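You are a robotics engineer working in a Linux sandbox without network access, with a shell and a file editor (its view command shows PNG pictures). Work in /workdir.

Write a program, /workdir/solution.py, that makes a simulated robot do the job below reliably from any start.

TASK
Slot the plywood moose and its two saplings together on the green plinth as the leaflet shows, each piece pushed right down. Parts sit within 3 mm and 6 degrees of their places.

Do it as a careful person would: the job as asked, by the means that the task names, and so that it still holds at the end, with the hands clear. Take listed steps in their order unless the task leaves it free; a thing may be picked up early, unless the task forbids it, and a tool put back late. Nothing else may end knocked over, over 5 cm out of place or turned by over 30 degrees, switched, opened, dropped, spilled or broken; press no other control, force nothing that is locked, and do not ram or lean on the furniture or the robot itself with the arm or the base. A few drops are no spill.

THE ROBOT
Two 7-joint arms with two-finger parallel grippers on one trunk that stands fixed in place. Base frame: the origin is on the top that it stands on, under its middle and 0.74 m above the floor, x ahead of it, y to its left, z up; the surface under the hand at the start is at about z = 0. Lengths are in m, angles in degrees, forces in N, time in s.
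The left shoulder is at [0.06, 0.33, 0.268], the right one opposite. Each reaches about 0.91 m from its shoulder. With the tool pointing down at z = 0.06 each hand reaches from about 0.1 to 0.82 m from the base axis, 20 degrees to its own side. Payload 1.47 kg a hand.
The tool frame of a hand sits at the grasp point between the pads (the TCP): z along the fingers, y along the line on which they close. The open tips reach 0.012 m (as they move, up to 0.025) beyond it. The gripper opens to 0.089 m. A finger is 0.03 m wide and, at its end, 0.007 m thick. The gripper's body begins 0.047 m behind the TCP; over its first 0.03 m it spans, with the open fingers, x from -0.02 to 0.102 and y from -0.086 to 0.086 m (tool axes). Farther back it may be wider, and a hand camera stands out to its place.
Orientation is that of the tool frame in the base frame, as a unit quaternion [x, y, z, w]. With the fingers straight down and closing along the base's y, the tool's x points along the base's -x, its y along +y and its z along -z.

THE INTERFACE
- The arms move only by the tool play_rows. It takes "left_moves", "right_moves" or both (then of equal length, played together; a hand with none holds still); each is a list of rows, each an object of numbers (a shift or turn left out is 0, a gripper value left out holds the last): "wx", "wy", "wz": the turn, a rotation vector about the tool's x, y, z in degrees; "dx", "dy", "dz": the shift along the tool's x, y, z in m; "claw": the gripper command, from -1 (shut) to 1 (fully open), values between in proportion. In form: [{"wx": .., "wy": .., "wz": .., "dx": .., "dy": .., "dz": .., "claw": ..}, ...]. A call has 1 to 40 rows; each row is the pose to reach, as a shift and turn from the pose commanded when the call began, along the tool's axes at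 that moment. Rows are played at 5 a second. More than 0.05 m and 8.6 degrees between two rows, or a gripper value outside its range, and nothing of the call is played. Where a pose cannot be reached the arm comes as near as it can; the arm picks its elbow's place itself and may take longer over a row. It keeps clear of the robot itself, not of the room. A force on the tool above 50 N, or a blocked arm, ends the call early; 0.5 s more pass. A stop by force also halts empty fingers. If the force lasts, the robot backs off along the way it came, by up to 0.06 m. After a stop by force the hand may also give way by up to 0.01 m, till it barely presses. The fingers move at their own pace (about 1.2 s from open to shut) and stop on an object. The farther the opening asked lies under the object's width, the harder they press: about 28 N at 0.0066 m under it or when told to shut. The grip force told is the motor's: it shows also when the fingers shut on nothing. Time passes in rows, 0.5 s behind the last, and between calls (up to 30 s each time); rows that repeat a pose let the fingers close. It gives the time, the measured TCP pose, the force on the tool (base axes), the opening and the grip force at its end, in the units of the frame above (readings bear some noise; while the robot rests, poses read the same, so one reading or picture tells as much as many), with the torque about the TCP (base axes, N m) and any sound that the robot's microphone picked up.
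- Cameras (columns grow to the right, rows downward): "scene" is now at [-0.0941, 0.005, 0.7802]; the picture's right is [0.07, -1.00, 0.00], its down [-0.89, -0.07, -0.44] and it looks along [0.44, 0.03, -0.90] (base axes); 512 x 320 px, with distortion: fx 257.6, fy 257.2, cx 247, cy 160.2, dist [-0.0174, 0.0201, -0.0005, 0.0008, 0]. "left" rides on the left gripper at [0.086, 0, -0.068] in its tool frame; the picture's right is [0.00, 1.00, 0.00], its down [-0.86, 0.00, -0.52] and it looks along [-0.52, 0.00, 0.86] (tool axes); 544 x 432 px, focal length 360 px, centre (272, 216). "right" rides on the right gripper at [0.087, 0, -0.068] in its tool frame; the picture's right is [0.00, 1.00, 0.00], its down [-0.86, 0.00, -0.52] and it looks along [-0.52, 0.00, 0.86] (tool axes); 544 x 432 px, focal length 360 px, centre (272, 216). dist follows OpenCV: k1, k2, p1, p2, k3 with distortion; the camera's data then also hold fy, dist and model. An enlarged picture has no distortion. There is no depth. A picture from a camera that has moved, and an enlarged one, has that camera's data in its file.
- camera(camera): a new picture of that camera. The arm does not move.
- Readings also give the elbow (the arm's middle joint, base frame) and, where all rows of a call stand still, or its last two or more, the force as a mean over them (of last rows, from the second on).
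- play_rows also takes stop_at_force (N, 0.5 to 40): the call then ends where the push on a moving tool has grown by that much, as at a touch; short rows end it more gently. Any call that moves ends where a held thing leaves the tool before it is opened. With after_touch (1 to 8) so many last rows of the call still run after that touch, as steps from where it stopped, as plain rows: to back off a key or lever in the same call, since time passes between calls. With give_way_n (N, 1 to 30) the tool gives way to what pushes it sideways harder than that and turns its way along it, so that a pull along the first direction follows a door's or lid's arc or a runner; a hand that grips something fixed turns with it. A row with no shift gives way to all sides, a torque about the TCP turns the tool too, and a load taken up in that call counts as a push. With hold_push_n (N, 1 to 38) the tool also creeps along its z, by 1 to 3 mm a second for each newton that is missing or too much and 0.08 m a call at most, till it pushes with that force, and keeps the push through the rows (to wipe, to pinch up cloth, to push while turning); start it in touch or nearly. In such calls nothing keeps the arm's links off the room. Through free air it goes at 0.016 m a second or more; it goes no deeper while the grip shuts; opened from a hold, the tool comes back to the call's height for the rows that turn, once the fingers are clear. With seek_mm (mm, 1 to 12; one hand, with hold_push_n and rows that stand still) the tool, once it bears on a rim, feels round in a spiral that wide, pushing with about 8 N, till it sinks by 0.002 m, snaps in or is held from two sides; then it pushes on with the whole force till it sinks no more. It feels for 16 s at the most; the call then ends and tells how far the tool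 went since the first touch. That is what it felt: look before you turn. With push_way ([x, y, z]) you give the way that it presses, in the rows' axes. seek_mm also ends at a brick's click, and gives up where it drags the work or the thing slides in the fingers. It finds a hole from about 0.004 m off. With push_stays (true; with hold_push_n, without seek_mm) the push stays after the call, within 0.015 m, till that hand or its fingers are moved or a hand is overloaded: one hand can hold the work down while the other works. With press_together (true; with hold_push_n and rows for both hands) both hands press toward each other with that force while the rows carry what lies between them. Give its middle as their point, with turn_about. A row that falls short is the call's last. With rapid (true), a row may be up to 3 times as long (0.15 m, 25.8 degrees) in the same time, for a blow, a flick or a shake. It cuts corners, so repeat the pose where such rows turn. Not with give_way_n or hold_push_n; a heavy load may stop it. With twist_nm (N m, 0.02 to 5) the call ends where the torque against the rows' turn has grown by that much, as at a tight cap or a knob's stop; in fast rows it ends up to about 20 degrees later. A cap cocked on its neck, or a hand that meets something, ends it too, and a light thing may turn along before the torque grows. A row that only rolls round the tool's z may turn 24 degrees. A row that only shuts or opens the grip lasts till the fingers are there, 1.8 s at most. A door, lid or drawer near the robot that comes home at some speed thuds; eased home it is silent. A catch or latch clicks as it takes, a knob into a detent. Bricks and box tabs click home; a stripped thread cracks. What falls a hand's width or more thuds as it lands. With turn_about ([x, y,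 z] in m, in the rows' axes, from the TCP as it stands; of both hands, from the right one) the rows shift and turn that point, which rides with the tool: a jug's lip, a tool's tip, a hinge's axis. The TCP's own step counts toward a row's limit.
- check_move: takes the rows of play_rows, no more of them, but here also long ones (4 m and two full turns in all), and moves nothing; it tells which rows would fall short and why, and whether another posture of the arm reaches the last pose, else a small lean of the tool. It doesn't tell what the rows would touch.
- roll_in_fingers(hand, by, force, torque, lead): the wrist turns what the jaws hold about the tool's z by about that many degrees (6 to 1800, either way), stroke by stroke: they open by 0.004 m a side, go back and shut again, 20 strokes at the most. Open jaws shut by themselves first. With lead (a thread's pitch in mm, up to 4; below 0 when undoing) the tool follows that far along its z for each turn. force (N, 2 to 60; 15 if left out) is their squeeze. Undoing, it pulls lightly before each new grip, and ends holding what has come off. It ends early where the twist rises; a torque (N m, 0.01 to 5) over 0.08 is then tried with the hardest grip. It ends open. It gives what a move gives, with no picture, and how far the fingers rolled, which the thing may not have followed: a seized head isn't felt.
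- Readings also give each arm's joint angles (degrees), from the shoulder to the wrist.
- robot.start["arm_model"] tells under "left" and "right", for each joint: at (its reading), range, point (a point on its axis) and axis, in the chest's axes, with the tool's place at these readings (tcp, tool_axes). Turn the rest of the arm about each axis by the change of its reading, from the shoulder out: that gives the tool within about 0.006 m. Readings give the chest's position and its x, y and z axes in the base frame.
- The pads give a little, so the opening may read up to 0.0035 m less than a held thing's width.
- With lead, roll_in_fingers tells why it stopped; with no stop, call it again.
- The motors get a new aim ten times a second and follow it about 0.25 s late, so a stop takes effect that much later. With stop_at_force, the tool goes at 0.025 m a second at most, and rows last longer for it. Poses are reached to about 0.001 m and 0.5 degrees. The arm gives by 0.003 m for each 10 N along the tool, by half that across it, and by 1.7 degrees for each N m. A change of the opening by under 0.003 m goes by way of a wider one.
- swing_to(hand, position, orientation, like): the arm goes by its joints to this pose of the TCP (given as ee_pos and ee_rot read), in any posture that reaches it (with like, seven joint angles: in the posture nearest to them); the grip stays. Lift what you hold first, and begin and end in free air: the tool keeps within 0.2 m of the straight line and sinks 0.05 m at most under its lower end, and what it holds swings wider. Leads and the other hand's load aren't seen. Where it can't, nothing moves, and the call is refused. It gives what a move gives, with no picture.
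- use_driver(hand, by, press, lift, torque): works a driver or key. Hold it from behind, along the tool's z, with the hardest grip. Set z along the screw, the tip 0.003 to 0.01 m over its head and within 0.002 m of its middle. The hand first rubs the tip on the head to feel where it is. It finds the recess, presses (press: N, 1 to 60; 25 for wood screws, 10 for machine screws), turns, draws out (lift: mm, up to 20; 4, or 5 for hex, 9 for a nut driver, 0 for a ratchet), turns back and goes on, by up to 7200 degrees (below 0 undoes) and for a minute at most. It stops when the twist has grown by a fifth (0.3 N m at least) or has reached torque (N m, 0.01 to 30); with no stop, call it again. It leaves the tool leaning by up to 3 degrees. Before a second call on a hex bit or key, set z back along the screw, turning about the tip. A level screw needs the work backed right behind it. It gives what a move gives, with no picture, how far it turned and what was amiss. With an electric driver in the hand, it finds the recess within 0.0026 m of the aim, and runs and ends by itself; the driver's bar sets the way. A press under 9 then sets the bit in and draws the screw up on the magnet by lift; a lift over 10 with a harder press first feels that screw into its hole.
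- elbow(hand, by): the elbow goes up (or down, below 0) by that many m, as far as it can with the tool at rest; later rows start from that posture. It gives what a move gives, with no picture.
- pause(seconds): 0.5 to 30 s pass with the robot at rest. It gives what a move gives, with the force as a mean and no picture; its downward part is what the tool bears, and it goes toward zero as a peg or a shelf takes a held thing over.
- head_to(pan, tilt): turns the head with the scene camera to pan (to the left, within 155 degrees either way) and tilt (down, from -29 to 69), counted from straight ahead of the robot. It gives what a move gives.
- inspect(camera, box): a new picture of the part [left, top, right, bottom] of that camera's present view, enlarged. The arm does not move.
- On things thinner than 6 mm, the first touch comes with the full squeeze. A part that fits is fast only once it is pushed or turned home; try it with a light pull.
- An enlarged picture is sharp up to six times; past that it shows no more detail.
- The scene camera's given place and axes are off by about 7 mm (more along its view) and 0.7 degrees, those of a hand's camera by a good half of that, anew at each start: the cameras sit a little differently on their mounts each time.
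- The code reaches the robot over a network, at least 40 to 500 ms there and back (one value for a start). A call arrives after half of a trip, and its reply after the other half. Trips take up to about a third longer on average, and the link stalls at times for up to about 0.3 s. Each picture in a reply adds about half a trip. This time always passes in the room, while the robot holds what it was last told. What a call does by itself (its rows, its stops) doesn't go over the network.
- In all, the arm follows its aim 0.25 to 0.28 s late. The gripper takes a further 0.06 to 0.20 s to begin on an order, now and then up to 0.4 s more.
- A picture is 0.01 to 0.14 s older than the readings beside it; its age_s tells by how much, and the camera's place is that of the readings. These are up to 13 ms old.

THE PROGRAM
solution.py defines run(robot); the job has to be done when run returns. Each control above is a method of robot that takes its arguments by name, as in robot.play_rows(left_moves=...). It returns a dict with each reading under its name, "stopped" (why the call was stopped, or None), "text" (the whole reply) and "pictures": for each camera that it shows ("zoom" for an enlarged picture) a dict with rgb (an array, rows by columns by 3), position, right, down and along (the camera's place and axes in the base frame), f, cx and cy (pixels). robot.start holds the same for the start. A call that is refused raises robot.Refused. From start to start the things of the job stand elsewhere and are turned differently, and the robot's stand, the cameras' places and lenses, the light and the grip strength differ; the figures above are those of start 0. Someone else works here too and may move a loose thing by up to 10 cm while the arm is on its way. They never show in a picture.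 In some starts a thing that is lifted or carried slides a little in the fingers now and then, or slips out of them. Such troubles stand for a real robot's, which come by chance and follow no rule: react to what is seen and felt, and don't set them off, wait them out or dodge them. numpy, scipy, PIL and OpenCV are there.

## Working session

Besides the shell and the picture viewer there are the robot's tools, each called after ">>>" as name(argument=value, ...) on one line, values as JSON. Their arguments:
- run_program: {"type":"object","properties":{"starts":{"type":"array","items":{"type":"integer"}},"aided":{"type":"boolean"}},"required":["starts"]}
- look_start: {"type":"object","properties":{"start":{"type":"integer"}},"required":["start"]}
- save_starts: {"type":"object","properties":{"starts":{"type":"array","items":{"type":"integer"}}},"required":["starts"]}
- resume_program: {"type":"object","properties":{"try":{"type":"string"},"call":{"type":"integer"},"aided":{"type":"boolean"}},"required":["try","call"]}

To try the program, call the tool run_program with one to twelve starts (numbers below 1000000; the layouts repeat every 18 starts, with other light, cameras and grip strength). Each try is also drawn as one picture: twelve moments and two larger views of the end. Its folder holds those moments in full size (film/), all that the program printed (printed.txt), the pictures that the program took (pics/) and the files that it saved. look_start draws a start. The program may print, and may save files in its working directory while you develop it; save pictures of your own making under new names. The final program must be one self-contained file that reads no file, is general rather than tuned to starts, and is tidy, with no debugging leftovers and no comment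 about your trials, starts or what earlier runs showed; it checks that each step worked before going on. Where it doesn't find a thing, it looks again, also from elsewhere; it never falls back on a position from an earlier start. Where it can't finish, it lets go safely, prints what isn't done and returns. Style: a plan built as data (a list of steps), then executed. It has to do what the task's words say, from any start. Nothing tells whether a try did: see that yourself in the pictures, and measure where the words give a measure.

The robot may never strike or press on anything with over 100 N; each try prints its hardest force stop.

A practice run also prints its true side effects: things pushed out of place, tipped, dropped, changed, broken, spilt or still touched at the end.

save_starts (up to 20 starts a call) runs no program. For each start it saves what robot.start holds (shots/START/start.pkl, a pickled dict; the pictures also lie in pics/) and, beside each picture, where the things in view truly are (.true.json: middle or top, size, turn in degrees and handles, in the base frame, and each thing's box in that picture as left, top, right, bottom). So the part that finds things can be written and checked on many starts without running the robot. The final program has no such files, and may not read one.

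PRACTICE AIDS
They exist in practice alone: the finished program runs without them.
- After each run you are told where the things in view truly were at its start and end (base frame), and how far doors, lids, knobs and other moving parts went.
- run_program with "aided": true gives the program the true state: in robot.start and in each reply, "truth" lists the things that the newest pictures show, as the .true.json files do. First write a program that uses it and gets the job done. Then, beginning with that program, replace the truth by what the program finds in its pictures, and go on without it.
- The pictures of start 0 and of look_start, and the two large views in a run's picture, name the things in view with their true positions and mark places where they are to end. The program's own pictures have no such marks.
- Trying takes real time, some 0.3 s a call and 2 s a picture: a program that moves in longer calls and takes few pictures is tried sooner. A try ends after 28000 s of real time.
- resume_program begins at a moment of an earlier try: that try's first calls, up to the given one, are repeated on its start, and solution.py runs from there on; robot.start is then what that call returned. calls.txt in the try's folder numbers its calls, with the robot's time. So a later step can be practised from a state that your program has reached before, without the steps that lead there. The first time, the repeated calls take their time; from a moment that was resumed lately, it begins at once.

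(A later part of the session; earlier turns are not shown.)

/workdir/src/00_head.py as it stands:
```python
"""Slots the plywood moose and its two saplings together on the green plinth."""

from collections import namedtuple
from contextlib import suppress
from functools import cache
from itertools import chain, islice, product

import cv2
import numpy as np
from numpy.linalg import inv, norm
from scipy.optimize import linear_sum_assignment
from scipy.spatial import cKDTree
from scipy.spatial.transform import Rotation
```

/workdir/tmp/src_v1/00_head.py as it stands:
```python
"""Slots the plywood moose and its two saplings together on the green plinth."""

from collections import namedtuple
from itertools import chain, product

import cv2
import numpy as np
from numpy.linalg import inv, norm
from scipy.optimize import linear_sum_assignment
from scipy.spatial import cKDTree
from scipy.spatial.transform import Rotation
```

```bash
cd /workdir; ls; ls runs | tail -30; wc -l src/*.py; cat dev/mk.sh; cat dev/lg.sh
```

```text
dev
pics
runs
shots
solution.py
src
start0
tmp
010_start11
010_start16
010_start2
010_start4
010_start6
010_start7
010_start9
011_start14
012_start0
012_start1
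013_start0
013_start1
013_start2
013_start3
013_start4
013_start5
014_start0
015_start0
016_start1
016_start2
016_start4
016_start5
017_start1
017_start2
017_start4
017_start5
018_start6
018_start7
018_start8
018_start9
   14 src/00_head.py
  153 src/10_geometry.py
   51 src/20_kit.py
  186 src/30_vision.py
  110 src/35_search.py
   78 src/40_hunt.py
  184 src/50_arm.py
  116 src/55_room.py
  140 src/60_rig.py
  191 src/70_scout.py
   87 src/75_grips.py
  439 src/80_build.py
 1749 total
#!/bin/bash
# mk.sh [extra files]: builds solution.py from src (+ extras)
cd /workdir; rm -f solution.py
for f in src/*.py "$@"; do cat $f >> solution.py; [ $f = src/00_head.py ] || printf '\n\n' >> solution.py; done
python3 - <<'P'
s=open('/workdir/solution.py').read().rstrip()+'\n'; open('/workdir/solution.py','w').write(s); compile(s,'s','exec')
P
#!/bin/bash
# lg.sh run from-pattern [lines]
grep -v ' swing ' runs/$1/log.txt | grep -v ELBOW | grep -A${3:-40} -m1 -- "$2" | cut -c1-190
```

```bash
cd /workdir; cat src/00_head.py src/10_geometry.py src/20_kit.py src/30_vision.py
```

```text
"""Slots the plywood moose and its two saplings together on the green plinth."""

from collections import namedtuple
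from contextlib import suppress
from functools import cache
from itertools import chain, islice, product

import cv2
import numpy as np
from numpy.linalg import inv, norm
from scipy.optimize import linear_sum_assignment
from scipy.spatial import cKDTree
from scipy.spatial.transform import Rotation

# ---------------------------------------------------------------- geometry

MM = 0.001
UP = np.array([0.0, 0.0, 1.0])


def pose(position=(0, 0, 0), turn=None):
    matrix = np.eye(4)
    matrix[:3, 3] = position
    if turn is not None:
        matrix[:3, :3] = turn
    return matrix


def turn(axis, degrees):
    return Rotation.from_euler(axis, degrees, degrees=True).as_matrix()


def upright(x, y, z, yaw):
    return pose((x, y, z), turn("z", yaw))


def nudge(step):
    """The pose of a small step: a shift in metres, then a rotation vector in radians."""
    return pose(step[:3], Rotation.from_rotvec(step[3:]).as_matrix())


def step_between(first, second):
    """The step that leads from one pose to another, in the axes of the first."""
    change = inv(first) @ second
    return np.r_[change[:3, 3], Rotation.from_matrix(change[:3, :3]).as_rotvec()]


def gap_between(first, second):
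    """How far two poses are apart: metres and degrees."""
    step = step_between(first, second)
    return norm(step[:3]), np.degrees(norm(step[3:]))


def moved(matrix, points):
    return np.asarray(points) @ matrix[:3, :3].T + matrix[:3, 3]


def shifted(matrix, shift):
    return pose(matrix[:3, 3] + shift, matrix[:3, :3])


def yaw_of(matrix):
    return np.degrees(np.arctan2(matrix[1, 0], matrix[0, 0]))


def unit(vectors):
    return vectors / np.maximum(norm(vectors, axis=-1, keepdims=True), 1e-12)


class Shape:
    """A prism: closed loops in an x-z plane (mm; the outline, then holes), thick along y, then laid in place."""

    def __init__(self, loops, thickness, colour=None, spacing=1.5, laid=np.eye(4)):
        self.half, self.colour, self.unlaid = thickness * MM / 2, colour, inv(laid)
        self.loops = [self._wound(np.array(loop, float) * MM, hole=k > 0) for k, loop in enumerate(loops)]
        self.starts = np.vstack(self.loops)
        self.ends = np.vstack([np.roll(loop, -1, axis=0) for loop in self.loops])
        self.low, self.high = self.starts.min(axis=0), self.starts.max(axis=0)
        self.corners = moved(laid, [(x, y, z) for x, z in self.loops[0] for y in (-self.half, self.half)])
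        samples = np.array([sample for loop in self.loops for sample in self._edges(loop, spacing * MM)])
        points, self.tangents, self.face_a, self.face_b = samples.transpose(1, 0, 2) @ laid[:3, :3].T
        self.points = points + laid[:3, 3] + 0.003 * MM * (self.face_a + self.face_b)
        bend = np.sum(self.face_a * self.face_b, axis=1)
        self.sharp, square = bend < 0.7, np.abs(bend) < 0.01
        rim, faces = self.points[square][::2], np.array([self.face_a[square][::2], self.face_b[square][::2]])
        self.skin, self.skin_normals = np.vstack(rim - 2.5 * MM * faces[::-1]), np.vstack(faces)
        self.rim = np.vstack([np.linspace(start, end, int(norm(end - start) / (2.5 * MM)) + 1, endpoint=False)
                              for start, end in zip(self.starts, self.ends)])
        self.walls, self.inner = self._surface(4 * MM)
        across = np.array([0, self.half, 0])
        self.cloud = moved(laid, np.vstack([self.walls, self.inner + across, self.inner - across]))
        self.middle = self.inner.mean(axis=0)

    @staticmethod
    def _wound(loop, hole):
        after = np.roll(loop, -1, axis=0)
        clockwise = np.sum(loop[:, 0] * after[:, 1] - loop[:, 1] * after[:, 0]) < 0
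        return loop if clockwise == hole else loop[::-1]

    def _edges(self, loop, spacing):
        """Points on the prism's edges, each with its tangent and the normals of its two faces."""
        def spread(length):
            count = max(1, round(length / spacing))
            return (np.arange(count) + 0.5) / count * length

        starts = np.insert(loop, 1, 0.0, axis=1)
        sides = np.roll(starts, -1, axis=0) - starts
        across = np.array([0.0, 1.0, 0.0])
        normals = np.cross(across, unit(sides))
        for k, (start, side) in enumerate(zip(starts, sides)):
            for face in (across, -across):
                for distance in spread(norm(side)):
                    yield start + unit(side) * distance + face * self.half, unit(side), normals[k], face
            for distance in spread(2 * self.half):
                yield start + across * (distance - self.half), across, normals[k], normals[k - 1]

    def _surface(self, spacing):
        """Points all over the prism's walls, and all over its middle plane."""
        outline = (self.loops[0] / MM).astype(np.float32)
        grid = product(*(np.arange(low + spacing / 2, high, spacing) for low, high in zip(self.low, self.high)))
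        levels = np.linspace(-self.half, self.half, int(2 * self.half / spacing) + 2)
        return (np.array([(x, y, z) for x, z in self.rim for y in levels]),
                np.array([(x, 0, z) for x, z in grid if cv2.pointPolygonTest(outline, (x / MM, z / MM), False) > 0]))

    def spaced(self, count):
        """So many points that are spread evenly over the edges."""
        chosen, gaps = [], norm(self.points, axis=1)
        for _ in range(count):
            chosen.append(self.points[gaps.argmax()])
            gaps = np.minimum(gaps if len(chosen) > 1 else np.inf, norm(self.points - chosen[-1], axis=1))
        return np.array(chosen)

    def hides(self, eye, points):
        """Whether the sight line to each point passes through the prism (all in the shape's axes)."""
        eye = moved(self.unlaid, eye)
        rays = moved(self.unlaid, points) - eye
        rays[np.abs(rays) < 1e-9] = 1e-9
        low = np.array([self.low[0], -self.half, self.low[1]]) + 0.05 * MM
        high = np.array([self.high[0], self.half, self.high[1]]) - 0.05 * MM
        first, second = (low - eye) / rays, (high - eye) / rays
        enter = np.maximum(np.minimum(first, second).max(axis=1), 0)
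        leave = np.minimum(np.maximum(first, second).min(axis=1), 1 - 0.5 * MM / norm(rays, axis=1))
        hidden = enter < leave
        if hidden.any():
            ray = rays[hidden][:, None, ::2]
            side, start = self.ends - self.starts, self.starts - eye[::2]
            cross = ray[..., 0] * side[:, 1] - ray[..., 1] * side[:, 0]
            cross[np.abs(cross) < 1e-15] = 1e-15
            on_ray = (start[:, 0] * side[:, 1] - start[:, 1] * side[:, 0]) / cross
            on_side = (start[:, 0] * ray[..., 1] - start[:, 1] * ray[..., 0]) / cross
            beyond = (on_side >= 0) & (on_side < 1) & (on_ray > enter[hidden, None])
            begins_inside = beyond.sum(axis=1) % 2 == 1
            hidden[hidden] = begins_inside | (beyond & (on_ray < leave[hidden, None])).any(axis=1)
        return hidden


def rectangle(x, z, width, height):
    return [(x + dx * width / 2, z + dz * height / 2) for dx, dz in ((-1, -1), (1, -1), (1, 1), (-1, 1))]


def ellipse(half_width, half_height, corners):
    angles = np.linspace(0, 2 * np.pi, corners, endpoint=False)
    return np.c_[half_width * np.cos(angles), half_height * np.sin(angles)]


def mirrored(right_half):
    return list(right_half) + [(-x, z) for x, z in reversed(right_half) if x != 0]
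# ---------------------------------------------------------------- the kit (outlines in mm)

PLY, SLOT = 6.0, 6.6
GREEN, DARK_GREEN, RED, BLACK = (89, 106, 69), (44, 59, 39), (127, 42, 36), (45, 36, 30)
BROWN, TAN, CREAM, BEECH = (88, 56, 39), (150, 106, 66), (170, 143, 113), (125, 93, 65)


def notch(x, mouth, floor):
    """The corners of a slot with a lead-in, from its left lip to its right."""
    throat = mouth + 3.5 * np.sign(floor - mouth)
    side = [(SLOT / 2 + 2.5, mouth), (SLOT / 2, throat), (SLOT / 2, floor)]
    return [(x - dx, z) for dx, z in side] + [(x + dx, z) for dx, z in reversed(side)]


def oval(width, height, slot_depth, colour):
    side = np.array([(0.547, 0), (0.78, 0.107), (0.928, 0.248), (0.997, 0.419), (0.975, 0.595), (0.864, 0.76),
                     (0.678, 0.887), (0.402, 0.972), (0, 1)]) * (width / 2, height)
    return Shape([mirrored(notch(0, 0, slot_depth)[3:] + side.tolist())], PLY, colour)


def comb(length, width, slots, laid=np.eye(4)):
    cuts = [(x + dx, z) for x in slots for dx, z in ((-3.6, 26), (-3.6, 12), (3.6, 12), (3.6, 26))]
    outline = [(-length / 2, 0), (-length / 2, 26)] + cuts + [(length / 2, 26), (length / 2, 0)]
    return Shape([outline], width, BEECH, spacing=3, laid=laid)


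PIECES = {
    "sapling": Shape([mirrored([(10, 0), (12, 2), (12, 12), (5, 13), (5, 18), (21, 18), (10.5, 32), (16, 32),
                                (7, 45), (11, 45), (0, 63)])], PLY, DARK_GREEN),
    "leg": Shape([mirrored([(0, 60), (9, 57), (15, 45), (17, 17), (15, 2), (17, 0), (27, 0), (29, 2), (29, 17),
                            (27, 40), (29, 72), (26, 93), (16, 104)] + notch(0, 104, 86)[:2:-1])], PLY, BLACK),
    "body": Shape([[(-89, 38), (-70, 52), (-50, 54), *notch(-32, 54, 38), *notch(0, 54.5, 38), (9.5, 55.5),
                    (23, 64.5), *notch(32, 65.3, 48), (60, 70), *notch(92, 73.7, 58), (101.5, 74), (114.5, 86),
                    *notch(124, 86, 68), (133, 86), (148, 75), *notch(158, 74, 58), (176, 70), (182, 58), (180, 46),
                    (172, 40), (156, 42), (136, 46), (122, 38), (118, 17), (112, 20), (109.5, 37), (102, 38),
                    (84, 30), (78, 8), (75, 0), *notch(64, 0, 16)[::-1], *notch(-64, 0, 16)[::-1], (-75, 0),
                    (-80, 8), (-82, 26), (-87, 32)]], PLY, BROWN),
    "belly rib": oval(54, 68, 34, TAN),
    "shoulder rib": oval(72, 86, 50, BROWN),
    "scarf": oval(46, 62, 28, RED),
    "muzzle": oval(36, 52, 20, BLACK),
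    "antlers": Shape([mirrored(notch(0, 0, 16)[3:] + [
        (15, 0), (16, 14), (33.5, 17), (38, 25), (17, 28), (17, 34), (58, 42), (72, 54), (78, 76), (68, 64),
        (66, 84), (57, 68), (52, 88), (45, 68), (37, 82), (33, 58), (24, 66), (19, 52)])], PLY, CREAM),
}
PLINTH = Shape([[*ellipse(118, 58, 32)], rectangle(64, 0, SLOT, 58.6), rectangle(-64, 0, SLOT, 58.6),
                rectangle(16, 43, 24.6, SLOT), rectangle(-16, -43, 24.6, SLOT)], 22, GREEN,
               laid=pose((0, 0, 11 * MM), turn("x", -90)))
RACK_SLOTS = (-76, -38, 0, 38, 76)
RACK = comb(190, 74, RACK_SLOTS)
BODY_HOLDER = comb(60, 116, [0], laid=upright(0, 0, 0, 90))
# ---------------------------------------------------------------- fitting shapes to pictures

SHADOW_HEIGHT = 4 * MM


class Lens:
    """A hand camera: the correction to its stated place and axes, and its colour cast, found by calibration."""

    def __init__(self):
        self.correction, self.cast = np.eye(4), np.zeros(3)


class View:
    """One picture, with the camera that took it and the things that may stand in its way."""

    def __init__(self, picture, eye, lens, blockers=()):
        left, _, right = np.linalg.svd(np.c_[picture["right"], picture["down"], picture["along"]])
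        self.stated = pose(eye, left @ right)
        self.lens, self.blockers = lens, list(blockers)
        self.focal = picture["f"]
        self.centre = np.array([picture["cx"], picture["cy"]]) - 0.5
        self.rgb = picture["rgb"].astype(np.float32)
        self.tones = cv2.GaussianBlur(self.rgb, (0, 0), 0.7)
        self.size = np.array(self.rgb.shape[1::-1])

    @property
    def camera(self):
        return self.stated @ self.lens.correction

    def project(self, points):
        """Pixels and depths of points."""
        local = moved(inv(self.camera), points)
        depth = np.maximum(local[..., 2], 1e-3)
        return self.centre + self.focal * local[..., :2] / depth[..., None], depth

    def contains(self, pixels, margin=2):
        return np.all((pixels > margin) & (pixels < self.size - 1 - margin), axis=-1)

    def sees(self, points, scene):
        pixels, depth = self.project(points)
        seen = self.contains(pixels) & (depth > 0.02)
        for part in list(scene) + self.blockers:
            back = inv(part.pose)
            seen[seen] = ~part.shape.hides(moved(back, self.camera[:3, 3]), moved(back, points[seen]))
        return seen


class Part:
    """A shape at a pose, and the part that it stands in."""

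    def __init__(self, name, shape, place=None):
        self.name, self.shape, self.pose, self.support = name, shape, place, None

    @property
    def corners(self):
        return moved(self.pose, self.shape.corners)


def hidden_share(eye, points, parts):
    """The share of the points that the parts hide from an eye."""
    hidden = [part.shape.hides(moved(inv(part.pose), eye), moved(inv(part.pose), points)) for part in parts]
    return float(np.any(hidden, axis=0).mean())


def sample(image, pixels):
    """The image's values at any array of pixel positions."""
    flat = pixels.reshape(-1, 2).astype(np.float32)
    grid = np.pad(flat, ((0, -len(flat) % 512 + 512), (0, 0))).reshape(-1, 512, 2)
    values = cv2.remap(image, grid, None, cv2.INTER_LINEAR, borderMode=cv2.BORDER_REPLICATE)
    return values.reshape(grid.shape[0] * 512, -1)[:len(flat)].reshape(*pixels.shape[:-1], -1)


def visible_edges(view, parts, scene):
    """Points and tangents of the parts' outlines and sharp edges that the view should show."""
    points, tangents = [], []
    for part in parts:
        shape = part.shape
        sight = unit(moved(inv(part.pose), view.camera[:3, 3]) - shape.points)
        first, second = np.sum(sight * shape.face_a, axis=1), np.sum(sight * shape.face_b, axis=1)
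        outline = first * second < 0
        crease = shape.sharp & (first > 0) & (second > 0)
        keep = (outline | crease) & (np.abs(np.sum(sight * shape.tangents, axis=1)) < 0.97)
        points.append(moved(part.pose, shape.points[keep]))
        tangents.append(shape.tangents[keep] @ part.pose[:3, :3].T)
    points, tangents = np.vstack(points), np.vstack(tangents)
    seen = points[:, 2] > SHADOW_HEIGHT
    seen[seen] = view.sees(points[seen], list(parts) + [other for other in scene if other not in parts])
    return points[seen], tangents[seen]


def edge_profiles(view, points, tangents, reach):
    """Each point's pixel and edge normal, and along that normal the colour change and contrast."""
    pixels, _ = view.project(points)
    along = unit(view.project(points + tangents * 0.1 * MM)[0] - pixels)
    normals = along[:, ::-1] * (1, -1)
    across = np.arange(-reach - 1, reach + 2)[None, :, None, None] * normals[:, None, None]
    aside = np.array([-2.0, -1.0, 0.0, 1.0, 2.0])[None, None, :, None] * along[:, None, None]
    tones = sample(view.tones, pixels[:, None, None] + across + aside).mean(axis=2)
    change = norm(tones[:, 2:] - tones[:, :-2], axis=-1)
    return pixels, normals, change, change / (tones[:, 1:-1].mean(axis=-1) + 25)


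def pixels_per_metre(view, points):
    return view.focal / np.median(view.project(points)[1])


def match_edges(view, points, tangents, reach):
    """For each point: the normal, the signed pixels to the edge found within reach (m), its weight."""
    span = int(np.clip(np.ceil(reach * pixels_per_metre(view, points)), 2, 40)) + 1
    _, normals, change, contrast = edge_profiles(view, points, tangents, span)
    before, here, after, contrast = change[:, :-2], change[:, 1:-1], change[:, 2:], contrast[:, 1:-1]
    offsets = np.arange(-span + 1, span)
    weights = ((here >= before) & (here > after) & (contrast > 0.03)) * contrast / (contrast + 0.15)
    best = (weights * np.exp(-(offsets / span) ** 2)).argmax(axis=1)
    before, here, after, weights = (table[np.arange(len(points)), best] for table in (before, here, after, weights))
    fraction = 0.5 * (after - before) / np.maximum(2 * here - before - after, 1e-6)
    return normals, offsets[best] + np.clip(fraction, -0.5, 0.5), weights


def pixel_slopes(view, points, normals, frame):
    """How fast each point's pixel moves along its normal as the points step in the given frame."""
    camera = view.camera
    x, y, z = moved(inv(camera), points).T
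    pull = np.c_[normals[:, 0], normals[:, 1], -(normals[:, 0] * x + normals[:, 1] * y) / z]
    pull = (view.focal * pull / z[:, None]) @ camera[:3, :3].T @ frame[:3, :3]
    return np.c_[pull, np.cross(moved(inv(frame), points), pull)]


def carry(parts, old, new):
    """Moves parts along with a frame that goes from old to new."""
    change = new @ inv(old)
    for part in parts:
        part.pose = change @ part.pose


def spread(shift, degrees):
    """Standard deviations of a pose, from millimetres and degrees along and about x, y, z."""
    return np.maximum(np.r_[np.broadcast_to(shift, 3) * MM, np.radians(np.broadcast_to(degrees, 3))], 1e-6)


def fit(parts, views, scene, doubt, reaches=(2.0, 1.0, 0.5, 0.3), expected=None, lenses=()):
    """Moves parts as one, in the axes of the first, until their edges lie on those in the views.

    doubt tells how far they may be from the expected pose. Lenses given are calibrated too.
    """
    lead = parts[0]
    expected = lead.pose.copy() if expected is None else expected
    stiffness = np.concatenate([doubt] + [spread(4, 0.6)] * len(lenses)) ** -2.0
    for reach in reaches:
        edges = [visible_edges(view, parts, scene) for view in views]
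        began = lead.pose.copy()
        for _ in range(3):
            strain = [step_between(expected, lead.pose)]
            strain += [step_between(np.eye(4), lens.correction) for lens in lenses]
            normal, pull = np.diag(stiffness), -stiffness * np.concatenate(strain)
            change = lead.pose @ inv(began)
            for view, (points, tangents) in zip(views, edges):
                if len(points) < 5:
                    continue
                points, tangents = moved(change, points), tangents @ change[:3, :3].T
                normals, offsets, weights = match_edges(view, points, tangents, reach * MM)
                slopes = np.zeros((len(points), len(stiffness)))
                slopes[:, :6] = pixel_slopes(view, points, normals, lead.pose)
                if view.lens in lenses:
                    first = 6 + 6 * lenses.index(view.lens)
                    slopes[:, first:first + 6] = -pixel_slopes(view, points, normals, view.camera)
                scale = max(0.4, 0.35 * reach * MM * pixels_per_metre(view, points))
                weights = weights / (1 + (offsets / scale) ** 2) ** 2 / (2 * scale) ** 2
                normal += slopes.T @ (slopes * weights[:, None])
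                pull += slopes.T @ (weights * offsets)
            step = np.linalg.solve(normal, pull)
            carry(parts, lead.pose, lead.pose @ nudge(step[:6]))
            for lens, lens_step in zip(lenses, step[6:].reshape(-1, 6)):
                lens.correction = lens.correction @ nudge(lens_step)


def agreement(parts, views, scene, slack=0.5 * MM):
    """The share of the parts' visible edges that the views show in their places."""
    hits = []
    for view in views:
        points, tangents = visible_edges(view, parts, scene)
        if len(points) >= 5:
            _, offsets, weights = match_edges(view, points, tangents, slack)
            hits.append((weights > 0.2) & (np.abs(offsets) < max(0.8, slack * pixels_per_metre(view, points))))
    hits = np.concatenate(hits) if hits else []
    return float(np.mean(hits)) if len(hits) >= 20 else 0.0
```

```bash
cd /workdir; cat src/35_search.py src/40_hunt.py src/50_arm.py
```

```text
# ---------------------------------------------------------------- recognising shapes

TABLE = np.array([(0.0, -0.7), (0.6, 0.8)])
FINE = (3, 2, 1, 0.5, 0.3)


def tint(colours):
    """Colours as logarithms: red over green, blue over green, and brightness."""
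    red, green, blue = np.moveaxis(np.log(np.asarray(colours, np.float32) + 8), -1, 0)
    return np.stack([red - green, blue - green, (red + green + blue) / 3], axis=-1)


def tint_match(tints, wanted):
    slack = np.array([0.1 + 0.25 * abs(wanted[0] - 0.2), 0.12, 0.6])
    return 1 / (1 + np.sum(((tints - wanted) / slack) ** 2, axis=-1) ** 2 / 4)


def colour_match(view, colours, paint):
    """From 0 to 1: how well colours in a view fit a paint."""
    return tint_match(tint(colours) - view.lens.cast, tint(paint))


def skin_colours(view, part, scene):
    """The colours that the view shows where the part's surface should be."""
    shape = part.shape
    facing = np.sum(unit(moved(inv(part.pose), view.camera[:3, 3]) - shape.skin) * shape.skin_normals, axis=1)
    points = moved(part.pose, shape.skin[facing > 0.35])
    points = points[view.sees(points, [part] + [other for other in scene if other is not part])]
    return sample(view.tones, view.project(points)[0]) if len(points) else np.zeros((0, 3))


def likeness(parts, views, scene):
    """From 0 to 1: how well the views show the parts in their places, by edges and by colour."""
    scene = list(parts) + [other for other in scene if other not in parts]
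    matches = np.concatenate([colour_match(view, skin_colours(view, part, scene), part.shape.colour)
                              for view in views for part in parts])
    return agreement(parts, views, scene) * float(np.mean(matches)) if len(matches) >= 10 else 0.0


def edge_field(colours, softness):
    """The edges in an image as complex numbers: their strength (0 to 1), turned by twice their normal's angle."""
    levels = np.log(colours + 25)
    edges = np.sum((cv2.Sobel(levels, cv2.CV_32F, 1, 0) + 1j * cv2.Sobel(levels, cv2.CV_32F, 0, 1)) ** 2, axis=-1)
    return edges / (np.abs(edges) + softness ** 2)


def level_map(view, height, area, cell, paint):
    """A level plane as the view shows it, on a grid: edge strength by doubled direction, and colour match."""
    x, y = np.meshgrid(*(np.arange(low, high, cell / 2) for low, high in area.T))
    pixels, depth = view.project(np.dstack([x, y, np.full_like(x, height)]))
    blurred = cv2.GaussianBlur(view.rgb, (0, 0), max(0.5, 0.3 * cell * view.focal / np.median(depth)))
    colours = cv2.remap(blurred, pixels.astype(np.float32), None, cv2.INTER_LINEAR)
    edges = edge_field(colours, 0.5)
    layers = np.dstack([edges.real, edges.imag, colour_match(view, colours, paint)])
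    return cv2.GaussianBlur((layers * view.contains(pixels, 4)[..., None]).astype(np.float32), (0, 0), 1.3)[::2, ::2]


def search(view, shape, area, posture=np.eye(4), cell=3 * MM, sweep=180, count=4):
    """Likely poses of a shape that rests on the table in a posture, by the edges and colour of its top face."""
    points, skin = moved(posture, shape.points), moved(posture, shape.skin)
    tangents, height = shape.tangents @ posture[:3, :3].T, points[:, 2].max()
    top = (points[:, 2] > height - 0.1 * MM) & (np.abs(tangents[:, 2]) < 0.1)
    points, tangents, skin = (a @ (1, 1j, 0) for a in (points[top], tangents[top], skin[skin[:, 2] > height - 0.1 * MM]))
    radius = int(np.abs(points).max() / cell) + 2
    grid = np.stack(np.meshgrid(*np.linspace(*area, 40).T, height), axis=-1).reshape(-1, 3)
    shown = grid[view.sees(grid, []), :2]
    if not len(shown):
        return []
    area = np.array([shown.min(axis=0), shown.max(axis=0)]) + np.array([[-1], [1]]) * (radius + 5) * cell
    layers = level_map(view, height, area, cell, shape.colour)
    yaws = np.linspace(0, sweep, int(np.radians(sweep) * radius / 1.6) + 1, endpoint=False)
    scores = []
    for spin in np.exp(1j * np.radians(yaws)):
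        stamp = np.zeros((2 * radius + 1, 2 * radius + 1, 3), np.float32)
        normals = -(tangents * spin) ** 2
        for layer, (spots, values) in enumerate(((points, normals.real), (points, normals.imag), (skin, 0.4))):
            cells = np.rint(spots * spin / cell + radius * (1 + 1j))
            np.add.at(stamp, (cells.imag.astype(int), cells.real.astype(int), layer), values / len(spots))
        scores.append(cv2.matchTemplate(layers, stamp, cv2.TM_CCORR))
    scores, poses = np.array(scores), []
    for _ in range(count):
        k, row, column = np.unravel_index(scores.argmax(), scores.shape)
        poses.append(upright(*(area[0] + cell * (radius + np.array([column, row]))), 0, yaws[k]) @ posture)
        scores[:, max(row - 6, 0):row + 7, max(column - 6, 0):column + 7] = -1
    return poses


def best_fit(parts, starts, views, scene, doubt, reaches=FINE, floor=0.25):
    """Fits parts from several starting poses of the first, keeps the best and gives its likeness.

    Where none is above the floor, the parts stay where they were.
    """
    lead, trials = parts[0], [(floor, parts[0].pose)]
    for start in starts:
        carry(parts, lead.pose, start)
        fit(parts, views, scene, doubt, reaches)
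        trials.append((likeness(parts, views, scene), lead.pose))
    score, best = max(trials, key=lambda trial: trial[0])
    carry(parts, lead.pose, best)
    return score if score > floor else 0.0


def track(parts, start, views, scene, doubt):
    """Fits parts that should be near a pose, and from all around it if that fit is not good; gives the likeness."""
    score = best_fit(parts, [start], views, scene, doubt)
    if score > (0.65 if len(parts) == 1 else 0.42):
        return score
    steps = np.diag(doubt)[doubt > spread(2, 2)]
    starts = [start @ nudge(factor * step) for step in steps for factor in (1.2, -1.2, 2.5, -2.5)]
    return best_fit(parts, starts, views, scene, doubt, floor=max(score, 0.22) + 0.07) or score
# ---------------------------------------------------------------- finding a piece in any pose


class Clues:
    """What one view shows of a paint, and of edges, that the known things do not account for."""

    def __init__(self, view, paint, scene):
        self.view, size, tints = view, view.size[::-1], tint(view.tones) - view.lens.cast
        depths, explained = np.full(size, 9, np.float32), tint_match(tints, np.median(tints, axis=(0, 1)))
        for part in scene + view.blockers:
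            pixels, depth = view.project(moved(part.pose, part.shape.cloud))
            inside, own = view.contains(pixels, 0), np.full(size, 9, np.float32)
            np.minimum.at(own, tuple(np.rint(pixels[inside]).astype(int).T[::-1]), depth[inside])
            dot = np.ones((int(np.clip(5 * MM * view.focal / np.median(depth), 3, 40)),) * 2)
            own = cv2.morphologyEx(own, cv2.MORPH_OPEN, dot)
            explained[own < depths] = tint_match(tints[own < depths], tint(part.shape.colour or BLACK))
            depths = np.minimum(depths, own)
        colour = tint_match(tints, tint(paint)) - explained
        edges, unknown = edge_field(view.tones, 0.4), np.ones(size, np.uint8)
        for pixel in np.rint(view.project(visible_edges(view, scene, [])[0])[0]).astype(int).tolist():
            cv2.circle(unknown, pixel, 2, 0, -1)
        self.layers = np.dstack([edges.real * unknown, edges.imag * unknown, colour, depths]).astype(np.float32)
        self.blurred = self.layers.copy()

    def blur(self, pixels):
        self.blurred[..., :3] = cv2.GaussianBlur(self.layers[..., :3], (0, 0), pixels) * (pixels, pixels, 1)

    def read(self, points):
        """The pixels of points and the clues there; there are none where the points are out of sight."""
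        pixels, depth = self.view.project(points)
        values = sample(self.blurred, pixels)
        return pixels, values * (self.view.contains(pixels) & (depth < values[..., 3] + 3 * MM))[..., None]

    def support(self, rim, ahead, face):
        """How well each of many outlines (points, points just ahead of them, points within) fits the clues."""
        pixels, values = self.read(rim)
        along = unit(self.view.project(ahead)[0] - pixels) @ (1, -1j)
        edges = -np.real((values[..., 0] + 1j * values[..., 1]) * along ** 2)
        return edges.mean(axis=1) + 0.5 * self.read(face)[1][..., 2].mean(axis=1)


def hunt(shape, views, scene, box, dice, count=10):
    """Likely poses of a piece that is somewhere in a box: random poses at spots of its colour, improved by steps."""
    clues = [Clues(view, shape.colour, scene) for view in views]
    middle, chosen = shape.middle, np.linspace(0, len(shape.rim) - 2, 48).astype(int)
    rim = np.insert(shape.rim, 1, 0.0, axis=1) - middle
    face = dice.permutation(shape.inner)[:24] - middle
    model = np.vstack([rim[chosen], rim[chosen + 1], face])

    def rate(turns, places):
        points = model @ turns.as_matrix().transpose(0, 2, 1) + places[:, None]
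        lift = np.maximum(0, 2 * MM - points[..., 2].min(axis=1))[:, None] * UP
        points = np.split((points + lift[:, None]).astype(np.float32), (48, 96), axis=1)
        return sum(clue.support(*points) for clue in clues), places + lift

    for clue in clues:
        clue.blur(3)
    spots = np.stack(np.meshgrid(*(np.arange(low, high, 7 * MM) for low, high in box.T)), axis=-1).reshape(-1, 3)
    spots = spots[np.argsort(-sum(clue.read(spots)[1][:, 2] for clue in clues))[:600]]
    tilts = 90 + 180 * dice.integers(2, size=12000) + dice.normal(size=12000) * dice.choice((5, 30, 90), 12000)
    turns = Rotation.from_euler("yxz", np.c_[dice.uniform(0, 360, 12000), tilts, dice.uniform(0, 360, 12000)], degrees=True)
    places = dice.choice(spots, 12000) - turns.apply(dice.choice(face, 12000) * dice.random((12000, 1)))
    scores, places = rate(turns, places)
    for keep, stride in zip(np.geomspace(500, 60, 14).astype(int), np.geomspace(1, 0.15, 14)):
        for clue in clues:
            clue.blur(1 + 3 * stride)
        best = np.repeat(np.argsort(-scores)[:keep], 6000 // (keep + 150))
        steps = dice.normal(size=(len(best), 6)) * stride * dice.random((len(best), 1)) * np.r_[0, np.diff(best) == 0][:, None]
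        turns = Rotation.from_rotvec(steps[:, 3:] * 0.012 / norm(rim, axis=1).max()) * turns[best]
        scores, places = rate(turns, places[best] + 0.008 * steps[:, :3])
        best = scores.reshape(keep, -1).argmax(axis=1) + np.arange(keep) * (len(best) // keep)
        turns, places, scores = turns[best], places[best], scores[best]
    poses = []
    for k in np.argsort(-scores):
        found = pose(places[k], turns[k].as_matrix()) @ pose(-middle)
        if all(norm(moved(found, shape.corners) - moved(other, shape.corners), axis=1).max() > 6 * MM for other in poses):
            poses.append(found)
    return poses[:count]
# ---------------------------------------------------------------- the arms

TOOL_DOWN = np.diag([-1.0, 1.0, -1.0])
CAMERA_IN_TOOL = pose((0.0865, 0.0, -0.0677), turn("y", -31.13) @ turn("z", 90))
WIDEST, EMPTY = 0.089, 0.0015
HAND_BALLS = np.array([(0, 0, -290), (0, 0, -190), (0, 15, -115), (0, -15, -115), (86, 0, -72),
                       (0, 45, -50), (0, -45, -50), (0, 0, 5), (0, 0, 5)]) * MM
LINK_BALLS, LOAD_BALLS = 11, 24
RADII = np.array([55, 55, 50, 55, 50, 50, 50, 50, 40, 45, 45, 45, 45, 50, 50, 25, 30, 30, 20, 20]
                 + [10] * LOAD_BALLS) * MM
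PAD = Shape([rectangle(0, -25, 33, 50)], 8.5, spacing=20)
FINGER_BACK = Shape([rectangle(0, -45, 24, 70)], 22, spacing=20)
GRIPPER_BODY = Shape([rectangle(0, -135, 78, 150)], 105, spacing=50)
CAMERA_HOUSING = Shape([rectangle(68, -82, 72, 66)], 32, spacing=50)
LINK_BLOCK = Shape([ellipse(55, 55, 8)], 90, spacing=50)


class Trouble(Exception):
    """Something did not go as planned."""


class NoWay(Trouble):
    """An arm cannot get to where it should."""


class Stuck(Trouble):
    """Nothing more can be done with a piece as it is held."""


class Moved(Trouble):
    """A stand or the plinth is no longer where it was."""

    def __init__(self, base):
        super().__init__(f"the {base.name} is not where it was")
        self.base = base


def tip_reach(gap):
    """How far the finger tips stand beyond the tool point; the fingers swing on 55 mm links."""
    return np.sqrt(0.055 ** 2 - (gap / 2 - 0.009) ** 2) - 0.030


def hand_clearance(tool, gap, points, held=()):
    """How far a hand keeps from points; those of the held piece may lie between its fingers."""
    x, y, z = moved(inv(tool), np.vstack([-UP, points, *held])).T
    inner, tip = np.abs(y) - gap / 2, tip_reach(gap)
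    finger = np.maximum.reduce([np.abs(x) - 0.015, inner - 0.007 - 0.45 * np.clip(tip - z, 0, 0.06), z - tip])
    finger[len(points) + 1:] = np.maximum(finger, -inner)[len(points) + 1:]
    palm = np.maximum.reduce([np.abs(x) - np.clip(-0.5 * z, 0.02, 0.038), inner - 0.045, z + 0.047])
    camera = np.maximum.reduce([np.abs(x - 0.051) - 0.051, np.abs(y) - 0.03, z + 0.047])
    return min(finger.min(), palm.min(), camera.min())


def hand_floor(tool, gap):
    """The height of a hand's lowest point."""
    blocks = ((0.015, gap / 2 + 0.007, tip_reach(gap)), (0.024, gap / 2 + 0.045, -0.047), (0.038, gap / 2 + 0.045, -0.076))
    x, y, z = tool[2, :3]
    return tool[2, 3] + min(0.102 * x - 0.03 * abs(y) - 0.047 * z, *(c * z - a * abs(x) - b * abs(y) for a, b, c in blocks))


def hand_blocks(gap):
    """Shapes that stand for a hand, with their poses in its tool's axes; the fingers come first."""
    fingers = [(shape, pose((0, sign * (gap / 2 + shape.half), tip_reach(gap) + MM)))
               for shape in (PAD, FINGER_BACK) for sign in (1, -1)]
    return fingers + [(GRIPPER_BODY, np.eye(4)), (CAMERA_HOUSING, np.eye(4))]


class Arm:
    """One arm: its kinematics, its readings and its straight moves."""

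    def __init__(self, rig, name):
        model, chest = rig.robot.start["arm_model"][name], np.array(rig.robot.start["chest position"])
        self.rig, self.name, self.side = rig, name, 1 if name == "left" else -1
        self.zero, self.limits = np.array(model["at"]), np.array(model["range"])
        self.pivots, self.axes = np.array(model["point"]) + chest, unit(np.array(model["axis"]))
        self.zero_tool = pose(np.array(model["tcp"]) + chest, np.array(model["tool_axes"]).T)
        self.lens = Lens()
        self.aim, self.held, self.grip, self.exit = self.tool, None, None, []

    def reading(self, what):
        return np.array(self.rig.reply[f"{self.name}_{what}"], float)

    @property
    def tool(self):
        return pose(self.reading("ee_pos"), Rotation.from_quat(self.reading("ee_rot")).as_matrix())

    @property
    def angles(self):
        return self.reading("joint angles")

    @property
    def gap(self):
        return float(np.clip(self.reading("finger_gap"), 0, WIDEST))

    def chain(self, angles):
        """Tool poses, joint pivots and joint axes for rows of joint angles."""
        vectors = self.axes * np.radians(angles - self.zero)[..., None]
        turns = Rotation.from_rotvec(vectors.reshape(-1, 3)).as_matrix().reshape(-1, 7, 3, 3)
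        joints = np.tile(np.eye(4), (len(angles), 7, 1, 1))
        joints[..., :3, :3] = turns
        joints[..., :3, 3] = self.pivots - np.einsum("njab,jb->nja", turns, self.pivots)
        for k in range(1, 7):
            joints[:, k] = joints[:, k - 1] @ joints[:, k]
        pivots = np.einsum("njab,jb->nja", joints[..., :3, :3], self.pivots) + joints[..., :3, 3]
        return joints[:, 6] @ self.zero_tool, pivots, np.einsum("njab,jb->nja", joints[..., :3, :3], self.axes)

    def solve(self, tools, seeds):
        """Joint angles for the tool poses, keeping each seed's upper-arm twist, and which were found."""
        angles = seeds.copy()
        reached, _, axes = self.chain(angles)
        x_now, x_wanted = reached[:, :3, 0], tools[:, :3, 0]
        angles[:, 6] += np.degrees(np.arctan2(np.sum(np.cross(x_now, x_wanted) * axes[:, 6], axis=1),
                                              np.sum(x_now * x_wanted, axis=1)))
        active = np.arange(len(angles))
        for _ in range(25):
            reached, pivots, axes = self.chain(angles[active])
            twist = Rotation.from_matrix(tools[active, :3, :3] @ reached[:, :3, :3].transpose(0, 2, 1))
            error = np.c_[tools[active, :3, 3] - reached[:, :3, 3], 0.3 * twist.as_rotvec()]
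            rates = np.concatenate([np.cross(axes, reached[:, None, :3, 3] - pivots), 0.3 * axes], axis=2)
            rates[:, 2] = 0
            step = rates @ np.linalg.solve(rates.transpose(0, 2, 1) @ rates + 1e-4 * np.eye(6), error[..., None])
            angles[active] += np.degrees(step[..., 0] / np.maximum(1, 2 * np.abs(step).max(axis=1)))
            active = active[norm(error, axis=1) > 0.5 * MM]
            if not len(active):
                break
        angles[:, ::2] = (angles[:, ::2] + 180) % 360 - 180
        return angles, ~np.isin(np.arange(len(angles)), active)

    def seeds(self, tools):
        """Starting postures for each tool pose: several twists of the upper arm."""
        away = tools[:, :3, 3] - 0.2 * tools[:, :3, 2] - self.pivots[0]
        bearing = np.degrees(np.arctan2(away[:, 1], away[:, 0])) * self.axes[0, 2]
        kinds = [(-twist, -15, twist, 120, 0, 75, 0) for twist in (0, -20, 20, -40, 40, -60, 60)]
        return np.array(kinds, float) + bearing[:, None, None] * np.eye(7)[0]

    def balls(self, angles):
        """Centres of the spheres (of RADII) that cover the arm, the hand and its load in each posture."""
        tools, pivots, axes = self.chain(angles)
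        shoulder, elbow, wrist = pivots[:, 1], pivots[:, 3], pivots[:, 4]
        upper = unit(pivots[:, 2] - shoulder)
        fore = axes[:, 4] * np.sign(np.sum(axes[:, 4] * (wrist - elbow), axis=1, keepdims=True))
        inward, elbow_out, wrist_out = (self.side * sign * axes[:, k] for sign, k in ((-1, 1), (1, 3), (1, 5)))
        links = [shoulder + 0.085 * inward, shoulder + 0.07 * inward + 0.11 * upper, shoulder + 0.2 * upper,
                 elbow, elbow + 0.075 * elbow_out, wrist - 0.3 * fore + 0.06 * elbow_out, wrist - 0.28 * fore,
                 wrist - 0.19 * fore, wrist - 0.09 * fore + 0.06 * wrist_out, wrist + 0.065 * wrist_out, wrist]
        hand = HAND_BALLS.copy()
        hand[-2:, 1] = np.array([1, -1]) * (self.gap / 2 + 0.003)
        load = moved(self.grip.pose, self.held.shape.spaced(LOAD_BALLS)) if self.held else np.zeros((LOAD_BALLS, 3))
        hand = np.einsum("nab,kb->nka", tools[:, :3, :3], np.vstack([hand, load])) + tools[:, None, :3, 3]
        return np.concatenate([np.stack(links, axis=1), hand], axis=1)

    def solids(self, tool=None):
        """Blocks that stand for the hand in pictures."""
        return [Part("hand", shape, (self.tool if tool is None else tool) @ place) for shape, place in hand_blocks(self.gap)]

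    def play(self, goals, gap=None, **options):
        """Plays tool poses as rows and keeps track of the commanded pose; tells why it stopped, if it did."""
        steps = [step_between(self.aim, goal) for goal in goals]
        rows = [dict(zip(("dx", "dy", "dz", "wx", "wy", "wz"), map(float, np.r_[step[:3], np.degrees(step[3:])])))
                for step in steps]
        if gap is not None:
            rows = [dict(row, claw=float(2 * gap / WIDEST - 1)) for row in rows]
        stopped = self.rig.call("play_rows", **{f"{self.name}_moves": rows}, **options)["stopped"]
        self.aim = self.tool if stopped or "hold_push_n" in options else goals[-1]
        return stopped

    def glide(self, goal, pace=0.03, rest=1, **options):
        """Moves the tool straight to the goal, by pace metres a row at most, and rests there for some rows."""
        step = step_between(self.aim, goal)
        count = int(np.clip(np.ceil(max(norm(step[:3]) / pace, np.degrees(norm(step[3:])) / 6)), 1, 40 - rest))
        return self.play([self.aim @ nudge(step * k / count) for k in range(1, count + 1)] + [goal] * rest, **options)

    def set_gap(self, gap):
        self.play([self.aim] * 2, gap=gap)

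    def let_go(self, gap):
        self.held = None
        self.set_gap(gap)

    def back_out(self):
        """Goes back by the shifts that lead out of where the hand is, slowly but for the last."""
        while self.exit:
            shift = self.exit.pop(0)
            self.glide(shifted(self.aim, shift), pace=0.008 if self.exit else 0.02, rest=int(not self.exit))
```

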